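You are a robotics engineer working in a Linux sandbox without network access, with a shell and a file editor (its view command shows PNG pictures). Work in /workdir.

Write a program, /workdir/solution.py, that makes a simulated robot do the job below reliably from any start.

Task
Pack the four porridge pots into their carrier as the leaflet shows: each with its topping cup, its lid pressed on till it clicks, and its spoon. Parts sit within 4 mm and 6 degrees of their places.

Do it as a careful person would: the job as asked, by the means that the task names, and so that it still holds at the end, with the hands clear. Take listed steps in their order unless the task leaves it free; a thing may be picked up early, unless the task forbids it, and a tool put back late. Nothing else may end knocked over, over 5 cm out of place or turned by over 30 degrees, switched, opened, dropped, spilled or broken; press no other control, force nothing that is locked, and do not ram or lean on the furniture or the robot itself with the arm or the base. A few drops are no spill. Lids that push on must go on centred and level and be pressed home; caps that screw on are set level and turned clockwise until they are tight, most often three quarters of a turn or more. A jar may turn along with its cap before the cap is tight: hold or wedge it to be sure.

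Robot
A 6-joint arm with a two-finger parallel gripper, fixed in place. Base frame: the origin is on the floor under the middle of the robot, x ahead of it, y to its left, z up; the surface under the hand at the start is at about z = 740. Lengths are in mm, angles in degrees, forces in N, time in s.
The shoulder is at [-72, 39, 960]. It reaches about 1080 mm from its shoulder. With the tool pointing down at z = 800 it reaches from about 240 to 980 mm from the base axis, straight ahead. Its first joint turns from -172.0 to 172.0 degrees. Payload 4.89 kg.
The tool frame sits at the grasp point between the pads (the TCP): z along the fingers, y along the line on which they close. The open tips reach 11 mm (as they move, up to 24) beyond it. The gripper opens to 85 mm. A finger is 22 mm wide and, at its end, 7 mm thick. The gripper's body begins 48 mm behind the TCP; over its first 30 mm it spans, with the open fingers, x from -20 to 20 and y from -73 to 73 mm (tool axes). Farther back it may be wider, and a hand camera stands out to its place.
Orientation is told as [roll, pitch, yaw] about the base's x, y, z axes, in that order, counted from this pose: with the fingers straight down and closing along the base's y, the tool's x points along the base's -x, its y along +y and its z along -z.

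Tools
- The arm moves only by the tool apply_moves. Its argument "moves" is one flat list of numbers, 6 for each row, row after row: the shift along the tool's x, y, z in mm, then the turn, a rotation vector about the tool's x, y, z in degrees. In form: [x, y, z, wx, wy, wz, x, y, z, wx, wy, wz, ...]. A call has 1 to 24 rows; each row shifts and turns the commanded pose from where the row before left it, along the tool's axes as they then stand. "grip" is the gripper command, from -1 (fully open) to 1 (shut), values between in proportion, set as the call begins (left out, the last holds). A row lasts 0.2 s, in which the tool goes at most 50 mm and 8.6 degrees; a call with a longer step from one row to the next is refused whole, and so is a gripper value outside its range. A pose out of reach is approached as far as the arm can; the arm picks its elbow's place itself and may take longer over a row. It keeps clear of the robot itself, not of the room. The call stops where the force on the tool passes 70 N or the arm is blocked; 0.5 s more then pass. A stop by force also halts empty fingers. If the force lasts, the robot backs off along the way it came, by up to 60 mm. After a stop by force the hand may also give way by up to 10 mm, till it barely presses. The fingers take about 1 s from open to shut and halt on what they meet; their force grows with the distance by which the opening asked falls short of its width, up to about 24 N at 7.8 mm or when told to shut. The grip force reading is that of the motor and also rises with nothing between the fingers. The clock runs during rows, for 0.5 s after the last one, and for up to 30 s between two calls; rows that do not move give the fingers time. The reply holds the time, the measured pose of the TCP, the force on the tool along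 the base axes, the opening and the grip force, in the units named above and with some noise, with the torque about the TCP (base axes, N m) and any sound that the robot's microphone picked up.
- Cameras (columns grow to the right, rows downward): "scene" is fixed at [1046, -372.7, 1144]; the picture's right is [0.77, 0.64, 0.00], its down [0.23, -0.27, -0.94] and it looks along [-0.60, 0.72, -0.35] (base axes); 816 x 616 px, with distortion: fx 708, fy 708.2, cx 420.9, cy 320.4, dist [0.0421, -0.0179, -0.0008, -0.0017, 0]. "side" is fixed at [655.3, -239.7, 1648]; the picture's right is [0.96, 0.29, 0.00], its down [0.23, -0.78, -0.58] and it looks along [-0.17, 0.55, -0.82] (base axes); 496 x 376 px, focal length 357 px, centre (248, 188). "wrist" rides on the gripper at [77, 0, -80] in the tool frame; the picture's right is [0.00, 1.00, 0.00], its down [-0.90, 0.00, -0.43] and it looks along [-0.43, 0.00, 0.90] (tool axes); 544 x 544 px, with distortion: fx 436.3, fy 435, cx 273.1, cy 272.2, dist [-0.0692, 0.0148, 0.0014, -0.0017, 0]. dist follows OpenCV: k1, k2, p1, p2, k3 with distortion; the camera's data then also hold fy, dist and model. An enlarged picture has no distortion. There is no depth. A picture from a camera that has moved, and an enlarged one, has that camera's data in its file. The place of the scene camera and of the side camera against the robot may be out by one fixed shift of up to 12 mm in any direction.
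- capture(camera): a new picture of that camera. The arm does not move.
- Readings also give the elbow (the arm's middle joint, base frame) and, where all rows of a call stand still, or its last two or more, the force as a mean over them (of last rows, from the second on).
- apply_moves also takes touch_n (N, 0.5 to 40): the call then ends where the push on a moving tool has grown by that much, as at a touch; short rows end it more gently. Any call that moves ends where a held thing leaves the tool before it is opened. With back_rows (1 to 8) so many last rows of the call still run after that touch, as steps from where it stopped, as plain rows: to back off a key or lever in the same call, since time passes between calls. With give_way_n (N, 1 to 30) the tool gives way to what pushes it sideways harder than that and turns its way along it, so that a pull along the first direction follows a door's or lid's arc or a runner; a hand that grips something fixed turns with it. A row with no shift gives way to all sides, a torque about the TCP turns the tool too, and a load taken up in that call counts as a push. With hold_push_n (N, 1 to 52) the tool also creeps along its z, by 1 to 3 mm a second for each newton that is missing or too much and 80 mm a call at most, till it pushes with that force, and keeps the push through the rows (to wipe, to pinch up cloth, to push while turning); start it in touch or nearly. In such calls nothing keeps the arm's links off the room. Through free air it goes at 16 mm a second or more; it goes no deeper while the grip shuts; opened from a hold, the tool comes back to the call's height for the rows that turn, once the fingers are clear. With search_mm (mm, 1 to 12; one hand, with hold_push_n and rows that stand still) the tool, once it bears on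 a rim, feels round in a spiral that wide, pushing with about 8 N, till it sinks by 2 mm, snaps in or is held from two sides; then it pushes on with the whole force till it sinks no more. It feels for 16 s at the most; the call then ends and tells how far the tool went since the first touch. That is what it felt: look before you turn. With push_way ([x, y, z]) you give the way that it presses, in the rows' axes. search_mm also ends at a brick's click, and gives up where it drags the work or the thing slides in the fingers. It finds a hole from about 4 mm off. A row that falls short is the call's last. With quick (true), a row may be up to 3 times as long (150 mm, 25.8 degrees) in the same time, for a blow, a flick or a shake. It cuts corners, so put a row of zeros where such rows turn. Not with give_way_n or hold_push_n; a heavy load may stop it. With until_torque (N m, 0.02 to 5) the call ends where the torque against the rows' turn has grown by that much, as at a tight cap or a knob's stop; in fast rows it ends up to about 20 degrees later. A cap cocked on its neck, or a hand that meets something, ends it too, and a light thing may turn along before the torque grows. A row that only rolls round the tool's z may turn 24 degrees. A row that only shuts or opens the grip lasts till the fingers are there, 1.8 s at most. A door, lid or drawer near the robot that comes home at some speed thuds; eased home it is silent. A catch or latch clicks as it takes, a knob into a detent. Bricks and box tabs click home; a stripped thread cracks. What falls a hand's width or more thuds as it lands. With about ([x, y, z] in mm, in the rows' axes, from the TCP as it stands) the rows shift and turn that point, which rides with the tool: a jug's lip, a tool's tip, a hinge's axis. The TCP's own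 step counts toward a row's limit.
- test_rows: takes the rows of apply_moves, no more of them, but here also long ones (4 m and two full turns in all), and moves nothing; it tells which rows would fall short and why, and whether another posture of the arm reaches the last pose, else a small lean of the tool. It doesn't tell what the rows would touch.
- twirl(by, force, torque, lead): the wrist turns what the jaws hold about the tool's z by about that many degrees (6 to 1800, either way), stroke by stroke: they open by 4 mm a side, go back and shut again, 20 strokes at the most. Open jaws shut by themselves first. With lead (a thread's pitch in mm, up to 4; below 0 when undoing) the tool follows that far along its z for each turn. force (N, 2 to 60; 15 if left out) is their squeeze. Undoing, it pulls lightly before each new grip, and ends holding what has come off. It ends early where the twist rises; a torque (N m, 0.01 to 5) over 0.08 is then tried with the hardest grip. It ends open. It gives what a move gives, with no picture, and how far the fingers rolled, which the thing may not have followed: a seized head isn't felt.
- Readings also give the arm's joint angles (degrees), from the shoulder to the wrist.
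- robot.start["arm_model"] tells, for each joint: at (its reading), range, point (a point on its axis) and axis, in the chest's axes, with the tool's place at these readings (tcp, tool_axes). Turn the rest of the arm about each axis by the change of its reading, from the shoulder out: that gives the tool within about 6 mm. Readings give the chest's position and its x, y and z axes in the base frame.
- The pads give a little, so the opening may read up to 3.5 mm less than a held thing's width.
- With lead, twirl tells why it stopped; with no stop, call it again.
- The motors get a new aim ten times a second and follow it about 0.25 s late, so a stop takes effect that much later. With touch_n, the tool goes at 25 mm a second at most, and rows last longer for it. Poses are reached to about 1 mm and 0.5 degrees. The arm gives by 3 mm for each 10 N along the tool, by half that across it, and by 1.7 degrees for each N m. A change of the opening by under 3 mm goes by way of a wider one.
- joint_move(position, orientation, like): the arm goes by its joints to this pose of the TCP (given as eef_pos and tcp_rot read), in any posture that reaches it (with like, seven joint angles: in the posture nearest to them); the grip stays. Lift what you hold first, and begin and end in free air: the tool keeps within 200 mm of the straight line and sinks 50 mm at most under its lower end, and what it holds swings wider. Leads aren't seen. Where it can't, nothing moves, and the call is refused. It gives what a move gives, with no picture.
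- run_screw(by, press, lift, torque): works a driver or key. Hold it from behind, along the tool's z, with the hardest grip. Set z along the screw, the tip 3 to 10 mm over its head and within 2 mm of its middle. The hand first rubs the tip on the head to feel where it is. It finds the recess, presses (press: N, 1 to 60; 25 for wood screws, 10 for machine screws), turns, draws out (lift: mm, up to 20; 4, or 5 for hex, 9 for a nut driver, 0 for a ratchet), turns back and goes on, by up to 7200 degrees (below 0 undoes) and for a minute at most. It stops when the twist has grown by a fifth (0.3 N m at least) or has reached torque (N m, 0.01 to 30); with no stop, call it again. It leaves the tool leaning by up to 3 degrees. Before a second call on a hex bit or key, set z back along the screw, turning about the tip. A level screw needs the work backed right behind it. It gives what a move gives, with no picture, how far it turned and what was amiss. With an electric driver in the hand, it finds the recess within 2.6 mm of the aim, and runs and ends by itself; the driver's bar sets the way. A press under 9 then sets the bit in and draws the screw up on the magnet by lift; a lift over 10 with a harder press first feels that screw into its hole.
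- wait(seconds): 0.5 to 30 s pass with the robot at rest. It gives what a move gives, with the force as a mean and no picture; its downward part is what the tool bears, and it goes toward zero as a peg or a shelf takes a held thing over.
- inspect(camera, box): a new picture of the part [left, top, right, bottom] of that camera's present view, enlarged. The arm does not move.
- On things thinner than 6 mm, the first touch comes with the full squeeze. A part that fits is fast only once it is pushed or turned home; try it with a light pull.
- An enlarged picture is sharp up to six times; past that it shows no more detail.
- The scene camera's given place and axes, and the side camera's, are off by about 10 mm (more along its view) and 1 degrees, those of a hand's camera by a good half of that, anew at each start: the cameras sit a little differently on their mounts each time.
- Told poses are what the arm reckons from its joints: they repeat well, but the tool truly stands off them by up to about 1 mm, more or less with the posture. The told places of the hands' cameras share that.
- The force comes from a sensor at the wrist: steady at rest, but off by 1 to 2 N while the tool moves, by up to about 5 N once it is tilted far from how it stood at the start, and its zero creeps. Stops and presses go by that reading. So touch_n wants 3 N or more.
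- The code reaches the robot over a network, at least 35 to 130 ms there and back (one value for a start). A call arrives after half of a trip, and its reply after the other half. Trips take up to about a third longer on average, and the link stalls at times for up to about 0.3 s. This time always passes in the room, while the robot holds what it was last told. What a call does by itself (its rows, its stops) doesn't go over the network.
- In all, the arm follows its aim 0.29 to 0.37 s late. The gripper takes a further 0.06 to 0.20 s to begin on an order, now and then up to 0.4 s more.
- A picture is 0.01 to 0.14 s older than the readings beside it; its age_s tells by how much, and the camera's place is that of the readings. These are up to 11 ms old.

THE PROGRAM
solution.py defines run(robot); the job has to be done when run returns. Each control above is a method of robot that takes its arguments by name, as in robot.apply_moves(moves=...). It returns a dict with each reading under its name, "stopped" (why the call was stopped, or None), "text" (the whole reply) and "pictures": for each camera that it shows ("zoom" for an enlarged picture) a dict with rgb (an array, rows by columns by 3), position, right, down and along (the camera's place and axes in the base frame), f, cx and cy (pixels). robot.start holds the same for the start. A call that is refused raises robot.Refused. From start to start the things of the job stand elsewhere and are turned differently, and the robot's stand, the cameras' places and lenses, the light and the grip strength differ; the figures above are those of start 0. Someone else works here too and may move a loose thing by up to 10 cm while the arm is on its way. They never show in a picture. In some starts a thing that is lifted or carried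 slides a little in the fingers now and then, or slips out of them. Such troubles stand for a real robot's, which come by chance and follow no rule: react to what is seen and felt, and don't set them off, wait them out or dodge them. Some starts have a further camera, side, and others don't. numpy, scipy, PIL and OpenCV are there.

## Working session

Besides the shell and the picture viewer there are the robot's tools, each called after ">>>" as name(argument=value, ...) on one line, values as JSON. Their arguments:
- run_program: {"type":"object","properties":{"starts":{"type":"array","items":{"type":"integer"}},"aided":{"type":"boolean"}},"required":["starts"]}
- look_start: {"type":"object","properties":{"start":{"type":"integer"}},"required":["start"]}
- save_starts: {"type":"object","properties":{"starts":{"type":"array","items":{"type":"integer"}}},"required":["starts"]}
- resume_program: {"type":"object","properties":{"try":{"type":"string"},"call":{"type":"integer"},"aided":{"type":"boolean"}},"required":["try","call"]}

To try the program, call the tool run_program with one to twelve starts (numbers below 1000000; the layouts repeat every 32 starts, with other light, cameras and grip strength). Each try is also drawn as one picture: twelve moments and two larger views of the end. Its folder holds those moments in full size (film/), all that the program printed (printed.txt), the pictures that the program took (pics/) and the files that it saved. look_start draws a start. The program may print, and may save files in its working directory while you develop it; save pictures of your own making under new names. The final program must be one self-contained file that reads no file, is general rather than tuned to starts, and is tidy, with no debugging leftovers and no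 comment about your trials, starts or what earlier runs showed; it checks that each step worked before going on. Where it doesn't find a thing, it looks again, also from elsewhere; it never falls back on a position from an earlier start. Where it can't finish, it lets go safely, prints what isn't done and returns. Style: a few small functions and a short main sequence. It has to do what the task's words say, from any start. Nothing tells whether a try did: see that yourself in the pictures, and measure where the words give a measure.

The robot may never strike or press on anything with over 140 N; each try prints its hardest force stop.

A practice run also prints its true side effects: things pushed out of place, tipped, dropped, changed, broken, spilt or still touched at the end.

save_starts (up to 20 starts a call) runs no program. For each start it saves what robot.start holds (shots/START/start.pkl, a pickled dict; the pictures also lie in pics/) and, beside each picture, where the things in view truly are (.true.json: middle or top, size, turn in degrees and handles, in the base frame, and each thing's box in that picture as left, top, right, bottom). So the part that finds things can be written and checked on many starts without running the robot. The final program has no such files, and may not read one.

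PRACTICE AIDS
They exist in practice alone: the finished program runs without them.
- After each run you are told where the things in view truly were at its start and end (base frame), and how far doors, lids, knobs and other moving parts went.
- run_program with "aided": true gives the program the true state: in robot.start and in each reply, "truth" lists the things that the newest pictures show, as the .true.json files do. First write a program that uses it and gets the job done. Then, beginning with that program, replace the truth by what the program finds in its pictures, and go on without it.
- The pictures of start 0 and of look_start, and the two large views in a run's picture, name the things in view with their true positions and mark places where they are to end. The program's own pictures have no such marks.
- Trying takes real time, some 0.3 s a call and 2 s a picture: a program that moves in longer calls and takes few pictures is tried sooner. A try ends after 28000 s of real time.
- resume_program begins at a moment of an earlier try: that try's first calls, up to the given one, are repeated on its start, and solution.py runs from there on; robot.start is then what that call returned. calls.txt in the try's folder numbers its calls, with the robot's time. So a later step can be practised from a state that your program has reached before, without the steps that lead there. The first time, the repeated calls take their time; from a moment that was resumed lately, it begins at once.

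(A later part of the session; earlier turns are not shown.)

>>> run_program(starts=[140,141,142,143,144,145,146,147,148,149,150,151])

```text
start 140: the program ran to its end; ended at 793 s after 373 calls; force stops 0; side effects: pp pot3 on the floor; pp cup3 on the floor; pp lid3 on the floor; picture: runs/042_start140/film.png
truly, at the start (base frame, mm): pot carrier middle [650.0, 499.0, 756.0], turned -136.0 degrees; porridge pot middle [554.0, 870.0, 782.0], turned 78.0 degrees; hazelnut cup middle [575.0, 591.0, 754.0], turned 17.0 degrees; porridge spoon middle [340.0, 609.0, 804.0], turned -44.0 degrees; porridge pot middle [489.0, 778.0, 792.0], turned -43.0 degrees; chocolate cup middle [919.0, 185.0, 754.0], turned -90.0 degrees; porridge spoon middle [268.0, 679.0, 804.0], turned -44.0 degrees; porridge pot middle [431.0, 949.0, 787.0], turned -72.0 degrees; raspberry cup middle [213.0, 739.0, 760.0], turned 175.0 degrees; porridge spoon middle [708.0, 252.0, 804.0], turned -45.0 degrees; porridge pot middle [291.0, 843.0, 782.0], turned -71.0 degrees; banana cup middle [965.0, 347.0, 764.0], turned 37.0 degrees; porridge spoon middle [778.0, 182.0, 804.0], turned -45.0 degrees; pot lid middle [616.0, 275.0, 750.0], turned -74.0 degrees; pot lid middle [827.0, 513.0, 750.0], turned -67.0 degrees; pot lid middle [774.0, 103.0, 750.0], turned 117.0 degrees
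truly, at the end (base frame, mm): pot carrier middle [650.0, 499.0, 756.0], turned -136.0 degrees; porridge pot middle [744.0, 571.0, 796.0], turned 31.0 degrees; hazelnut cup middle [744.0, 571.0, 834.0], turned 21.0 degrees; porridge spoon middle [709.0, 608.0, 803.0], turned -136.0 degrees; porridge pot middle [687.0, 517.0, 796.0], turned -68.0 degrees; chocolate cup middle [687.0, 518.0, 834.0], turned -66.0 degrees; porridge spoon middle [652.0, 553.0, 803.0], turned -136.0 degrees; porridge pot middle [631.0, 461.0, 796.0], turned -174.0 degrees; raspberry cup middle [631.0, 461.0, 834.0], turned 126.0 degrees; porridge spoon middle [595.0, 499.0, 803.0], turned -137.0 degrees; porridge pot middle [298.0, 240.0, 28.0], turned -112.0 degrees; banana cup middle [329.0, 216.0, 29.0], turned 59.0 degrees; porridge spoon middle [539.0, 445.0, 803.0], turned -136.0 degrees; pot lid middle [744.0, 571.0, 841.0], turned -30.0 degrees; pot lid middle [687.0, 517.0, 841.0], turned -83.0 degrees; pot lid middle [631.0, 461.0, 841.0], turned 161.0 degrees
Setback: the green spoon slipped out of the fingers.

start 141: the program ran to its end; ended at 666 s after 311 calls; force stops 0; side effects: none; picture: runs/042_start141/film.png
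truly, at the start (base frame, mm): pot carrier middle [541.0, 441.0, 756.0], turned -48.0 degrees; porridge pot middle [355.0, 330.0, 782.0], turned 136.0 degrees; hazelnut cup middle [462.0, 360.0, 754.0], turned -129.0 degrees; porridge spoon middle [229.0, 503.0, 804.0], turned -40.0 degrees; porridge pot middle [153.0, 721.0, 782.0], turned -156.0 degrees; chocolate cup middle [693.0, -13.0, 754.0], turned -155.0 degrees; porridge spoon middle [153.0, 568.0, 804.0], turned -40.0 degrees; porridge pot middle [360.0, 847.0, 767.0], turned 137.0 degrees; raspberry cup middle [471.0, 738.0, 754.0], turned 113.0 degrees; porridge spoon middle [602.0, 146.0, 804.0], turned -45.0 degrees; porridge pot middle [221.0, 652.0, 792.0], turned -112.0 degrees; banana cup middle [440.0, 269.0, 754.0], turned -123.0 degrees; porridge spoon middle [672.0, 76.0, 804.0], turned -45.0 degrees; pot lid middle [762.0, 189.0, 760.0], turned -132.0 degrees; pot lid middle [672.0, 231.0, 760.0], turned -108.0 degrees; pot lid middle [907.0, 163.0, 750.0], turned 113.0 degrees
truly, at the end (base frame, mm): pot carrier middle [541.0, 441.0, 756.0], turned -48.0 degrees; porridge pot middle [473.0, 539.0, 796.0], turned 137.0 degrees; hazelnut cup middle [473.0, 540.0, 834.0], turned -47.0 degrees; porridge spoon middle [434.0, 504.0, 803.0], turned -48.0 degrees; porridge pot middle [525.0, 479.0, 796.0], turned -144.0 degrees; chocolate cup middle [525.0, 478.0, 834.0], turned -113.0 degrees; porridge spoon middle [487.0, 446.0, 803.0], turned -48.0 degrees; porridge pot middle [577.0, 421.0, 796.0], turned -149.0 degrees; raspberry cup middle [577.0, 422.0, 834.0], turned 84.0 degrees; porridge spoon middle [538.0, 387.0, 803.0], turned -48.0 degrees; porridge pot middle [629.0, 364.0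, 796.0], turned -150.0 degrees; banana cup middle [629.0, 365.0, 834.0], turned -121.0 degrees; porridge spoon middle [591.0, 330.0, 803.0], turned -49.0 degrees; pot lid middle [473.0, 539.0, 841.0], turned -91.0 degrees; pot lid middle [525.0, 479.0, 841.0], turned -86.0 degrees; pot lid middle [577.0, 421.0, 841.0], turned 125.0 degrees
Setback: the red pot wasn't between the fingers.

start 142: the program ran to its end; ended at 1157 s after 550 calls; force stops 0; side effects: pp spoon3 on the floor; picture: runs/042_start142/film.png
truly, at the start (base frame, mm): pot carrier middle [488.0, 532.0, 756.0], turned 140.0 degrees; porridge pot middle [371.0, 387.0, 782.0], turned -94.0 degrees; hazelnut cup middle [98.0, 560.0, 754.0], turned -47.0 degrees; porridge spoon middle [177.0, 570.0, 804.0], turned -45.0 degrees; porridge pot middle [287.0, 701.0, 792.0], turned -135.0 degrees; chocolate cup middle [618.0, 77.0, 759.0], turned -113.0 degrees; porridge spoon middle [107.0, 641.0, 804.0], turned -45.0 degrees; porridge pot middle [266.0, 854.0, 792.0], turned 35.0 degrees; raspberry cup middle [242.0, 475.0, 754.0], turned 31.0 degrees; porridge spoon middle [531.0, 217.0, 804.0], turned -45.0 degrees; porridge pot middle [170.0, 776.0, 792.0], turned -26.0 degrees; banana cup middle [745.0, 394.0, 764.0], turned -12.0 degrees; porridge spoon middle [602.0, 146.0, 804.0], turned -45.0 degrees; pot lid middle [714.0, 127.0, 755.0], turned 166.0 degrees; pot lid middle [630.0, 238.0, 760.0], turned 23.0 degrees; pot lid middle [457.0, 310.0, 750.0], turned 139.0 degrees
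truly, at the end (base frame, mm): pot carrier middle [488.0, 532.0, 756.0], turned 140.0 degrees; porridge pot middle [568.0, 445.0, 796.0], turned -104.0 degrees; hazelnut cup middle [569.0, 445.0, 834.0], turned -98.0 degrees; porridge spoon middle [602.0, 484.0, 803.0], turned 140.0 degrees; porridge pot middle [510.0, 497.0, 796.0], turned 155.0 degrees; chocolate cup middle [510.0, 497.0, 834.0], turned -64.0 degrees; porridge spoon middle [544.0, 535.0, 803.0], turned 140.0 degrees; porridge pot middle [450.0, 546.0, 796.0], turned 5.0 degrees; raspberry cup middle [451.0, 545.0, 834.0], turned 21.0 degrees; porridge spoon middle [482.0, 584.0, 803.0], turned 140.0 degrees; porridge pot middle [389.0, 616.0, 797.0], turned 5.0 degrees; banana cup middle [380.0, 654.0, 801.0], turned 18.0 degrees; porridge spoon middle [380.0, -54.0, 2.0], turned -117.0 degrees; pot lid middle [568.0, 445.0, 841.0], turned -164.0 degrees; pot lid middle [510.0, 497.0, 841.0], turned 63.0 degrees; pot lid middle [450.0, 546.0, 841.0], turned 168.0 degrees
Setback: the blue spoon didn't go in.
Setback: the blue spoon can't be reached.
Setback: the blue spoon wasn't found.
Setback: the blue spoon wasn't found.
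Setback: the blue spoon wasn't found.
Setback: the blue spoon wasn't found.
Setback: the blue spoon wasn't found.
Setback: the blue spoon wasn't found.
Not done: the blue spoon isn't packed.

start 143: the program ran to its end; ended at 613 s after 298 calls; force stops 0; side effects: none; picture: runs/042_start143/film.png
truly, at the start (base frame, mm): pot carrier middle [428.0, 538.0, 756.0], turned -45.0 degrees; porridge pot middle [223.0, 663.0, 792.0], turned -68.0 degrees; hazelnut cup middle [34.0, 759.0, 759.0], turned -50.0 degrees; porridge spoon middle [142.0, 606.0, 804.0], turned -45.0 degrees; porridge pot middle [244.0, 547.0, 782.0], turned -19.0 degrees; chocolate cup middle [660.0, 146.0, 754.0], turned -58.0 degrees; porridge spoon middle [71.0, 677.0, 804.0], turned -45.0 degrees; porridge pot middle [263.0, 819.0, 792.0], turned -126.0 degrees; raspberry cup middle [85.0, 586.0, 754.0], turned 7.0 degrees; porridge spoon middle [496.0, 256.0, 804.0], turned -46.0 degrees; porridge pot middle [434.0, 690.0, 767.0], turned 44.0 degrees; banana cup middle [629.0, 264.0, 764.0], turned 42.0 degrees; porridge spoon middle [565.0, 184.0, 804.0], turned -46.0 degrees; pot lid middle [316.0, 424.0, 750.0], turned -103.0 degrees; pot lid middle [658.0, 440.0, 760.0], turned -22.0 degrees; pot lid middle [788.0, 316.0, 760.0], turned -50.0 degrees
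truly, at the end (base frame, mm): pot carrier middle [428.0, 538.0, 756.0], turned -45.0 degrees; porridge pot middle [355.0, 632.0, 796.0], turned -83.0 degrees; hazelnut cup middle [355.0, 632.0, 834.0], turned -83.0 degrees; porridge spoon middle [319.0, 594.0, 803.0], turned -45.0 degrees; porridge pot middle [410.0, 575.0, 796.0], turned 6.0 degrees; chocolate cup middle [409.0, 575.0, 834.0], turned -14.0 degrees; porridge spoon middle [375.0, 539.0, 803.0], turned -45.0 degrees; porridge pot middle [465.0, 521.0, 796.0], turned -151.0 degrees; raspberry cup middle [465.0, 521.0, 834.0], turned -28.0 degrees; porridge spoon middle [428.0, 485.0, 803.0], turned -45.0 degrees; porridge pot middle [521.0, 465.0, 796.0], turned -136.0 degrees; banana cup middle [521.0, 464.0, 834.0], turned 67.0 degrees; porridge spoon middle [484.0, 428.0, 803.0], turned -45.0 degrees; pot lid middle [355.0, 632.0, 841.0], turned -99.0 degrees; pot lid middle [410.0, 575.0, 841.0], turned -7.0 degrees; pot lid middle [465.0, 521.0, 841.0], turned -25.0 degrees

start 144: the program ran to its end; ended at 766 s after 373 calls; force stops 0; side effects: none; picture: runs/042_start144/film.png
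truly, at the start (base frame, mm): pot carrier middle [569.0, 538.0, 756.0], turned -45.0 degrees; porridge pot middle [211.0, 704.0, 792.0], turned -130.0 degrees; hazelnut cup middle [325.0, 639.0, 764.0], turned 46.0 degrees; porridge spoon middle [250.0, 603.0, 804.0], turned -43.0 degrees; porridge pot middle [171.0, 807.0, 782.0], turned 128.0 degrees; chocolate cup middle [484.0, 436.0, 754.0], turned -173.0 degrees; porridge spoon middle [176.0, 671.0, 804.0], turned -43.0 degrees; porridge pot middle [333.0, 896.0, 792.0], turned 136.0 degrees; raspberry cup middle [308.0, 546.0, 760.0], turned -102.0 degrees; porridge spoon middle [637.0, 252.0, 804.0], turned -45.0 degrees; porridge pot middle [461.0, 877.0, 767.0], turned -56.0 degrees; banana cup middle [386.0, 500.0, 754.0], turned -107.0 degrees; porridge spoon middle [708.0, 182.0, 804.0], turned -45.0 degrees; pot lid middle [909.0, 421.0, 750.0], turned -135.0 degrees; pot lid middle [964.0, 292.0, 750.0], turned 101.0 degrees; pot lid middle [720.0, 365.0, 760.0], turned 100.0 degrees
truly, at the end (base frame, mm): pot carrier middle [569.0, 538.0, 756.0], turned -45.0 degrees; porridge pot middle [495.0, 631.0, 796.0], turned -155.0 degrees; hazelnut cup middle [495.0, 631.0, 834.0], turned -162.0 degrees; porridge spoon middle [461.0, 594.0, 803.0], turned -45.0 degrees; porridge pot middle [551.0, 575.0, 796.0], turned 142.0 degrees; chocolate cup middle [552.0, 576.0, 834.0], turned -159.0 degrees; porridge spoon middle [516.0, 539.0, 803.0], turned -45.0 degrees; porridge pot middle [608.0, 521.0, 796.0], turned 152.0 degrees; raspberry cup middle [608.0, 521.0, 834.0], turned -119.0 degrees; porridge spoon middle [569.0, 484.0, 803.0], turned -45.0 degrees; porridge pot middle [661.0, 465.0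, 796.0], turned 21.0 degrees; banana cup middle [661.0, 466.0, 834.0], turned -81.0 degrees; porridge spoon middle [626.0, 429.0, 803.0], turned -45.0 degrees; pot lid middle [495.0, 631.0, 841.0], turned -10.0 degrees; pot lid middle [551.0, 575.0, 841.0], turned 111.0 degrees; pot lid middle [608.0, 521.0, 841.0], turned 115.0 degrees
Setback: the hazelnut cup slipped out of the fingers.
Setback: the hazelnut cup can't be reached.
Setback: the hazelnut cup can't be reached.
Setback: the hazelnut cup can't be reached.
Setback: the red spoon slipped out of the fingers.

start 145: the program ran to its end; ended at 626 s after 310 calls; force stops 0; side effects: none; picture: runs/042_start145/film.png
truly, at the start (base frame, mm): pot carrier middle [572.0, 448.0, 756.0], turned -141.0 degrees; porridge pot middle [470.0, 704.0, 792.0], turned -127.0 degrees; hazelnut cup middle [262.0, 497.0, 754.0], turned -134.0 degrees; porridge spoon middle [248.0, 570.0, 804.0], turned -45.0 degrees; porridge pot middle [400.0, 892.0, 782.0], turned -159.0 degrees; chocolate cup middle [798.0, 405.0, 764.0], turned -120.0 degrees; porridge spoon middle [177.0, 641.0, 804.0], turned -45.0 degrees; porridge pot middle [316.0, 757.0, 792.0], turned -74.0 degrees; raspberry cup middle [244.0, 695.0, 764.0], turned 72.0 degrees; porridge spoon middle [602.0, 217.0, 804.0], turned -45.0 degrees; porridge pot middle [446.0, 585.0, 782.0], turned -127.0 degrees; banana cup middle [767.0, 13.0, 754.0], turned 106.0 degrees; porridge spoon middle [672.0, 146.0, 804.0], turned -45.0 degrees; pot lid middle [636.0, 273.0, 760.0], turned 58.0 degrees; pot lid middle [801.0, 200.0, 760.0], turned -128.0 degrees; pot lid middle [916.0, 345.0, 750.0], turned -78.0 degrees
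truly, at the end (base frame, mm): pot carrier middle [572.0, 448.0, 756.0], turned -141.0 degrees; porridge pot middle [673.0, 510.0, 796.0], turned -149.0 degrees; hazelnut cup middle [673.0, 510.0, 834.0], turned -156.0 degrees; porridge spoon middle [639.0, 550.0, 803.0], turned -141.0 degrees; porridge pot middle [612.0, 463.0, 796.0], turned 169.0 degrees; chocolate cup middle [612.0, 463.0, 834.0], turned -111.0 degrees; porridge spoon middle [579.0, 502.0, 803.0], turned -141.0 degrees; porridge pot middle [550.0, 412.0, 796.0], turned -105.0 degrees; raspberry cup middle [551.0, 412.0, 834.0], turned 40.0 degrees; porridge spoon middle [519.0, 453.0, 803.0], turned -142.0 degrees; porridge pot middle [490.0, 365.0, 796.0], turned 113.0 degrees; banana cup middle [490.0, 365.0, 834.0], turned 145.0 degrees; porridge spoon middle [458.0, 403.0, 803.0], turned -142.0 degrees; pot lid middle [673.0, 510.0, 841.0], turned 87.0 degrees; pot lid middle [612.0, 463.0, 841.0], turned -100.0 degrees; pot lid middle [550.0, 412.0, 841.0], turned -79.0 degrees
Setback: the blue pot slipped out of the fingers.

start 146: the program ran to its end; ended at 588 s after 291 calls; force stops 0; side effects: none; picture: runs/042_start146/film.png
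truly, at the start (base frame, mm): pot carrier middle [463.0, 573.0, 756.0], turned -45.0 degrees; porridge pot middle [265.0, 487.0, 782.0], turned 65.0 degrees; hazelnut cup middle [297.0, 751.0, 764.0], turned 132.0 degrees; porridge spoon middle [180.0, 641.0, 804.0], turned -39.0 degrees; porridge pot middle [149.0, 843.0, 792.0], turned 32.0 degrees; chocolate cup middle [745.0, 298.0, 764.0], turned -11.0 degrees; porridge spoon middle [102.0, 703.0, 804.0], turned -39.0 degrees; porridge pot middle [255.0, 933.0, 792.0], turned -25.0 degrees; raspberry cup middle [300.0, 594.0, 754.0], turned 122.0 degrees; porridge spoon middle [531.0, 288.0, 804.0], turned -45.0 degrees; porridge pot middle [338.0, 841.0, 792.0], turned -9.0 degrees; banana cup middle [513.0, 226.0, 754.0], turned -64.0 degrees; porridge spoon middle [602.0, 217.0, 804.0], turned -45.0 degrees; pot lid middle [636.0, 566.0, 750.0], turned 28.0 degrees; pot lid middle [460.0, 370.0, 750.0], turned 155.0 degrees; pot lid middle [566.0, 340.0, 760.0], turned 145.0 degrees
truly, at the end (base frame, mm): pot carrier middle [463.0, 573.0, 756.0], turned -45.0 degrees; porridge pot middle [390.0, 666.0, 796.0], turned 18.0 degrees; hazelnut cup middle [391.0, 666.0, 834.0], turned 127.0 degrees; porridge spoon middle [354.0, 630.0, 803.0], turned -45.0 degrees; porridge pot middle [445.0, 612.0, 796.0], turned 37.0 degrees; chocolate cup middle [444.0, 612.0, 834.0], turned 14.0 degrees; porridge spoon middle [409.0, 574.0, 803.0], turned -45.0 degrees; porridge pot middle [501.0, 557.0, 796.0], turned -50.0 degrees; raspberry cup middle [501.0, 557.0, 834.0], turned 148.0 degrees; porridge spoon middle [464.0, 519.0, 803.0], turned -47.0 degrees; porridge pot middle [556.0, 501.0, 796.0], turned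 -43.0 degrees; banana cup middle [556.0, 501.0, 834.0], turned 1.0 degrees; porridge spoon middle [519.0, 463.0, 803.0], turned -45.0 degrees; pot lid middle [390.0, 666.0, 841.0], turned 52.0 degrees; pot lid middle [445.0, 612.0, 841.0], turned -80.0 degrees; pot lid middle [501.0, 557.0, 841.0], turned 140.0 degrees
Setback: the red pot slipped out of the fingers.

start 147: the program ran to its end; ended at 584 s after 298 calls; force stops 0; side effects: none; picture: runs/042_start147/film.png
truly, at the start (base frame, mm): pot carrier middle [503.0, 613.0, 756.0], turned -48.0 degrees; porridge pot middle [583.0, 699.0, 782.0], turned -78.0 degrees; hazelnut cup middle [279.0, 721.0, 764.0], turned -135.0 degrees; porridge spoon middle [213.0, 677.0, 804.0], turned -45.0 degrees; porridge pot middle [260.0, 588.0, 782.0], turned -9.0 degrees; chocolate cup middle [737.0, 207.0, 759.0], turned 164.0 degrees; porridge spoon middle [142.0, 747.0, 804.0], turned -45.0 degrees; porridge pot middle [258.0, 882.0, 792.0], turned -176.0 degrees; raspberry cup middle [135.0, 958.0, 754.0], turned -46.0 degrees; porridge spoon middle [583.0, 320.0, 804.0], turned -50.0 degrees; porridge pot middle [350.0, 930.0, 792.0], turned -75.0 degrees; banana cup middle [340.0, 518.0, 754.0], turned -175.0 degrees; porridge spoon middle [647.0, 243.0, 804.0], turned -50.0 degrees; pot lid middle [511.0, 340.0, 755.0], turned 52.0 degrees; pot lid middle [804.0, 257.0, 756.0], turned 50.0 degrees; pot lid middle [856.0, 420.0, 760.0], turned -62.0 degrees
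truly, at the end (base frame, mm): pot carrier middle [503.0, 613.0, 756.0], turned -48.0 degrees; porridge pot middle [434.0, 710.0, 796.0], turned -75.0 degrees; hazelnut cup middle [433.0, 710.0, 834.0], turned 178.0 degrees; porridge spoon middle [395.0, 675.0, 803.0], turned -48.0 degrees; porridge pot middle [486.0, 652.0, 796.0], turned 14.0 degrees; chocolate cup middle [486.0, 652.0, 834.0], turned -156.0 degrees; porridge spoon middle [448.0, 617.0, 803.0], turned -46.0 degrees; porridge pot middle [539.0, 594.0, 796.0], turned 166.0 degrees; raspberry cup middle [539.0, 594.0, 834.0], turned -53.0 degrees; porridge spoon middle [502.0, 559.0, 803.0], turned -48.0 degrees; porridge pot middle [592.0, 537.0, 796.0], turned -62.0 degrees; banana cup middle [592.0, 537.0, 834.0], turned 167.0 degrees; porridge spoon middle [554.0, 501.0, 803.0], turned -48.0 degrees; pot lid middle [434.0, 710.0, 841.0], turned 54.0 degrees; pot lid middle [486.0, 652.0, 841.0], turned 83.0 degrees; pot lid middle [539.0, 594.0, 841.0], turned -40.0 degrees

start 148: the program ran to its end; ended at 750 s after 361 calls; force stops 0; side effects: none; picture: runs/042_start148/film.png
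truly, at the start (base frame, mm): pot carrier middle [534.0, 573.0, 756.0], turned -45.0 degrees; porridge pot middle [401.0, 489.0, 782.0], turned -72.0 degrees; hazelnut cup middle [266.0, 707.0, 764.0], turned 48.0 degrees; porridge spoon middle [248.0, 641.0, 804.0], turned -45.0 degrees; porridge pot middle [393.0, 597.0, 767.0], turned -129.0 degrees; chocolate cup middle [820.0, 231.0, 754.0], turned 111.0 degrees; porridge spoon middle [177.0, 712.0, 804.0], turned -45.0 degrees; porridge pot middle [317.0, 980.0, 787.0], turned -180.0 degrees; raspberry cup middle [70.0, 794.0, 754.0], turned 142.0 degrees; porridge spoon middle [607.0, 288.0, 804.0], turned -44.0 degrees; porridge pot middle [405.0, 844.0, 792.0], turned -168.0 degrees; banana cup middle [713.0, 410.0, 764.0], turned 112.0 degrees; porridge spoon middle [679.0, 218.0, 804.0], turned -44.0 degrees; pot lid middle [766.0, 506.0, 760.0], turned 48.0 degrees; pot lid middle [717.0, 133.0, 755.0], turned -116.0 degrees; pot lid middle [888.0, 403.0, 760.0], turned 77.0 degrees
truly, at the end (base frame, mm): pot carrier middle [534.0, 573.0, 756.0], turned -45.0 degrees; porridge pot middle [461.0, 666.0, 796.0], turned -57.0 degrees; hazelnut cup middle [461.0, 667.0, 834.0], turned 173.0 degrees; porridge spoon middle [425.0, 630.0, 803.0], turned -45.0 degrees; porridge pot middle [516.0, 611.0, 796.0], turned -115.0 degrees; chocolate cup middle [516.0, 610.0, 834.0], turned -122.0 degrees; porridge spoon middle [480.0, 575.0, 803.0], turned -45.0 degrees; porridge pot middle [572.0, 556.0, 796.0], turned 145.0 degrees; raspberry cup middle [572.0, 556.0, 834.0], turned 97.0 degrees; porridge spoon middle [535.0, 520.0, 803.0], turned -45.0 degrees; porridge pot middle [627.0, 501.0, 796.0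], turned 158.0 degrees; banana cup middle [627.0, 501.0, 834.0], turned 126.0 degrees; porridge spoon middle [591.0, 464.0, 803.0], turned -44.0 degrees; pot lid middle [461.0, 666.0, 841.0], turned 72.0 degrees; pot lid middle [516.0, 611.0, 841.0], turned -71.0 degrees; pot lid middle [572.0, 556.0, 841.0], turned 104.0 degrees
Setback: the chocolate cup slipped out of the fingers.

start 149: the program ran to its end; ended at 596 s after 289 calls; force stops 0; side effects: none; picture: runs/042_start149/film.png
truly, at the start (base frame, mm): pot carrier middle [392.0, 573.0, 756.0], turned -45.0 degrees; porridge pot middle [404.0, 723.0, 782.0], turned -78.0 degrees; hazelnut cup middle [306.0, 920.0, 754.0], turned 66.0 degrees; porridge spoon middle [103.0, 645.0, 804.0], turned -42.0 degrees; porridge pot middle [98.0, 941.0, 782.0], turned 17.0 degrees; chocolate cup middle [575.0, 333.0, 764.0], turned -106.0 degrees; porridge spoon middle [30.0, 712.0, 804.0], turned -42.0 degrees; porridge pot middle [-56.0, 760.0, 787.0], turned 72.0 degrees; raspberry cup middle [217.0, 585.0, 754.0], turned 154.0 degrees; porridge spoon middle [462.0, 256.0, 804.0], turned -43.0 degrees; porridge pot middle [278.0, 477.0, 782.0], turned -175.0 degrees; banana cup middle [338.0, 388.0, 754.0], turned -154.0 degrees; porridge spoon middle [535.0, 188.0, 804.0], turned -43.0 degrees; pot lid middle [740.0, 484.0, 750.0], turned -135.0 degrees; pot lid middle [736.0, 351.0, 760.0], turned -120.0 degrees; pot lid middle [572.0, 566.0, 750.0], turned 79.0 degrees
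truly, at the end (base frame, mm): pot carrier middle [392.0, 573.0, 756.0], turned -45.0 degrees; porridge pot middle [320.0, 665.0, 796.0], turned -83.0 degrees; hazelnut cup middle [319.0, 665.0, 834.0], turned 101.0 degrees; porridge spoon middle [283.0, 631.0, 803.0], turned -45.0 degrees; porridge pot middle [375.0, 612.0, 796.0], turned 21.0 degrees; chocolate cup middle [376.0, 612.0, 834.0], turned -72.0 degrees; porridge spoon middle [339.0, 575.0, 803.0], turned -44.0 degrees; porridge pot middle [429.0, 557.0, 796.0], turned 28.0 degrees; raspberry cup middle [429.0, 557.0, 834.0], turned 129.0 degrees; porridge spoon middle [394.0, 520.0, 803.0], turned -45.0 degrees; porridge pot middle [485.0, 501.0, 796.0], turned 180.0 degrees; banana cup middle [484.0, 502.0, 834.0], turned -160.0 degrees; porridge spoon middle [448.0, 463.0, 803.0], turned -45.0 degrees; pot lid middle [320.0, 665.0, 841.0], turned -100.0 degrees; pot lid middle [375.0, 612.0, 841.0], turned -85.0 degrees; pot lid middle [429.0, 557.0, 841.0], turned 94.0 degrees

start 150: the program ran to its end; ended at 553 s after 275 calls; force stops 0; side effects: none; picture: runs/042_start150/film.png
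truly, at the start (base frame, mm): pot carrier middle [358.0, 543.0, 756.0], turned -42.0 degrees; porridge pot middle [229.0, 924.0, 782.0], turned 74.0 degrees; hazelnut cup middle [-58.0, 738.0, 759.0], turned 170.0 degrees; porridge spoon middle [71.0, 606.0, 804.0], turned -45.0 degrees; porridge pot middle [37.0, 774.0, 792.0], turned -81.0 degrees; chocolate cup middle [709.0, 400.0, 754.0], turned -130.0 degrees; porridge spoon middle [0.0, 677.0, 804.0], turned -45.0 degrees; porridge pot middle [166.0, 788.0, 792.0], turned -55.0 degrees; raspberry cup middle [232.0, 481.0, 754.0], turned -2.0 degrees; porridge spoon middle [425.0, 252.0, 804.0], turned -45.0 degrees; porridge pot middle [455.0, 608.0, 782.0], turned 66.0 degrees; banana cup middle [373.0, 308.0, 761.0], turned -1.0 degrees; porridge spoon middle [496.0, 182.0, 804.0], turned -45.0 degrees; pot lid middle [402.0, 190.0, 750.0], turned 136.0 degrees; pot lid middle [481.0, 282.0, 760.0], turned -49.0 degrees; pot lid middle [622.0, 161.0, 750.0], turned -40.0 degrees
truly, at the end (base frame, mm): pot carrier middle [358.0, 543.0, 756.0], turned -42.0 degrees; porridge pot middle [281.0, 632.0, 796.0], turned 61.0 degrees; hazelnut cup middle [281.0, 632.0, 834.0], turned 135.0 degrees; porridge spoon middle [246.0, 594.0, 803.0], turned -42.0 degrees; porridge pot middle [339.0, 580.0, 796.0], turned -73.0 degrees; chocolate cup middle [339.0, 580.0, 834.0], turned -102.0 degrees; porridge spoon middle [305.0, 541.0, 803.0], turned -43.0 degrees; porridge pot middle [396.0, 528.0, 796.0], turned -76.0 degrees; raspberry cup middle [396.0, 528.0, 834.0], turned -14.0 degrees; porridge spoon middle [362.0, 489.0, 803.0], turned -42.0 degrees; porridge pot middle [454.0, 476.0, 796.0], turned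 64.0 degrees; banana cup middle [455.0, 476.0, 834.0], turned -7.0 degrees; porridge spoon middle [420.0, 437.0, 803.0], turned -43.0 degrees; pot lid middle [281.0, 632.0, 841.0], turned -167.0 degrees; pot lid middle [339.0, 580.0, 841.0], turned -21.0 degrees; pot lid middle [396.0, 528.0, 841.0], turned -72.0 degrees

start 151: the program ran to its end; ended at 526 s after 273 calls; force stops 0; side effects: none; picture: runs/042_start151/film.png
truly, at the start (base frame, mm): pot carrier middle [583.0, 551.0, 756.0], turned -45.0 degrees; porridge pot middle [272.0, 881.0, 782.0], turned 40.0 degrees; hazelnut cup middle [458.0, 454.0, 754.0], turned -40.0 degrees; porridge spoon middle [283.0, 606.0, 804.0], turned -45.0 degrees; porridge pot middle [134.0, 735.0, 787.0], turned -24.0 degrees; chocolate cup middle [763.0, 260.0, 764.0], turned 166.0 degrees; porridge spoon middle [213.0, 677.0, 804.0], turned -45.0 degrees; porridge pot middle [390.0, 721.0, 792.0], turned 47.0 degrees; raspberry cup middle [190.0, 806.0, 754.0], turned 59.0 degrees; porridge spoon middle [637.0, 252.0, 804.0], turned -45.0 degrees; porridge pot middle [385.0, 537.0, 782.0], turned 54.0 degrees; banana cup middle [522.0, 341.0, 754.0], turned 86.0 degrees; porridge spoon middle [708.0, 182.0, 804.0], turned -45.0 degrees; pot lid middle [654.0, 333.0, 760.0], turned 51.0 degrees; pot lid middle [768.0, 108.0, 755.0], turned 117.0 degrees; pot lid middle [923.0, 377.0, 757.0], turned 171.0 degrees
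truly, at the end (base frame, mm): pot carrier middle [583.0, 551.0, 756.0], turned -45.0 degrees; porridge pot middle [510.0, 644.0, 796.0], turned 14.0 degrees; hazelnut cup middle [510.0, 644.0, 834.0], turned -25.0 degrees; porridge spoon middle [475.0, 608.0, 803.0], turned -45.0 degrees; porridge pot middle [566.0, 589.0, 796.0], turned -20.0 degrees; chocolate cup middle [566.0, 590.0, 834.0], turned -170.0 degrees; porridge spoon middle [529.0, 552.0, 803.0], turned -45.0 degrees; porridge pot middle [620.0, 534.0, 796.0], turned 31.0 degrees; raspberry cup middle [620.0, 534.0, 834.0], turned 13.0 degrees; porridge spoon middle [585.0, 497.0, 803.0], turned -45.0 degrees; porridge pot middle [676.0, 478.0, 796.0], turned 39.0 degrees; banana cup middle [675.0, 478.0, 834.0], turned 91.0 degrees; porridge spoon middle [639.0, 442.0, 803.0], turned -45.0 degrees; pot lid middle [510.0, 644.0, 841.0], turned 116.0 degrees; pot lid middle [566.0, 589.0, 841.0], turned 163.0 degrees; pot lid middle [620.0, 534.0, 841.0], turned -114.0 degrees
```

```bash
cd /workdir; ls runs | tail -30; ls runs/042_start140 runs/042_start140/film; cat runs/042_start140/printed.txt; wc -l runs/042_start140/calls.txt
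```

```text
035_start123
035_start124
035_start125
035_start126
035_start127
039_start128
039_start129
039_start130
039_start131
039_start132
039_start133
039_start134
039_start135
039_start136
039_start137
039_start138
039_start139
041_start84
042_start140
042_start141
042_start142
042_start143
042_start144
042_start145
042_start146
042_start147
042_start148
042_start149
042_start150
042_start151
runs/042_start140:
calls.txt
film
film.png
pics
printed.txt
solution.py

runs/042_start140/film:
00_0s.png
01_30s.png
02_79s.png
03_125s.png
04_159s.png
05_202s.png
06_255s.png
07_319s.png
08_401s.png
09_529s.png
10_663s.png
11_793s.png
Setback: the green spoon slipped out of the fingers.
373 runs/042_start140/calls.txt
```

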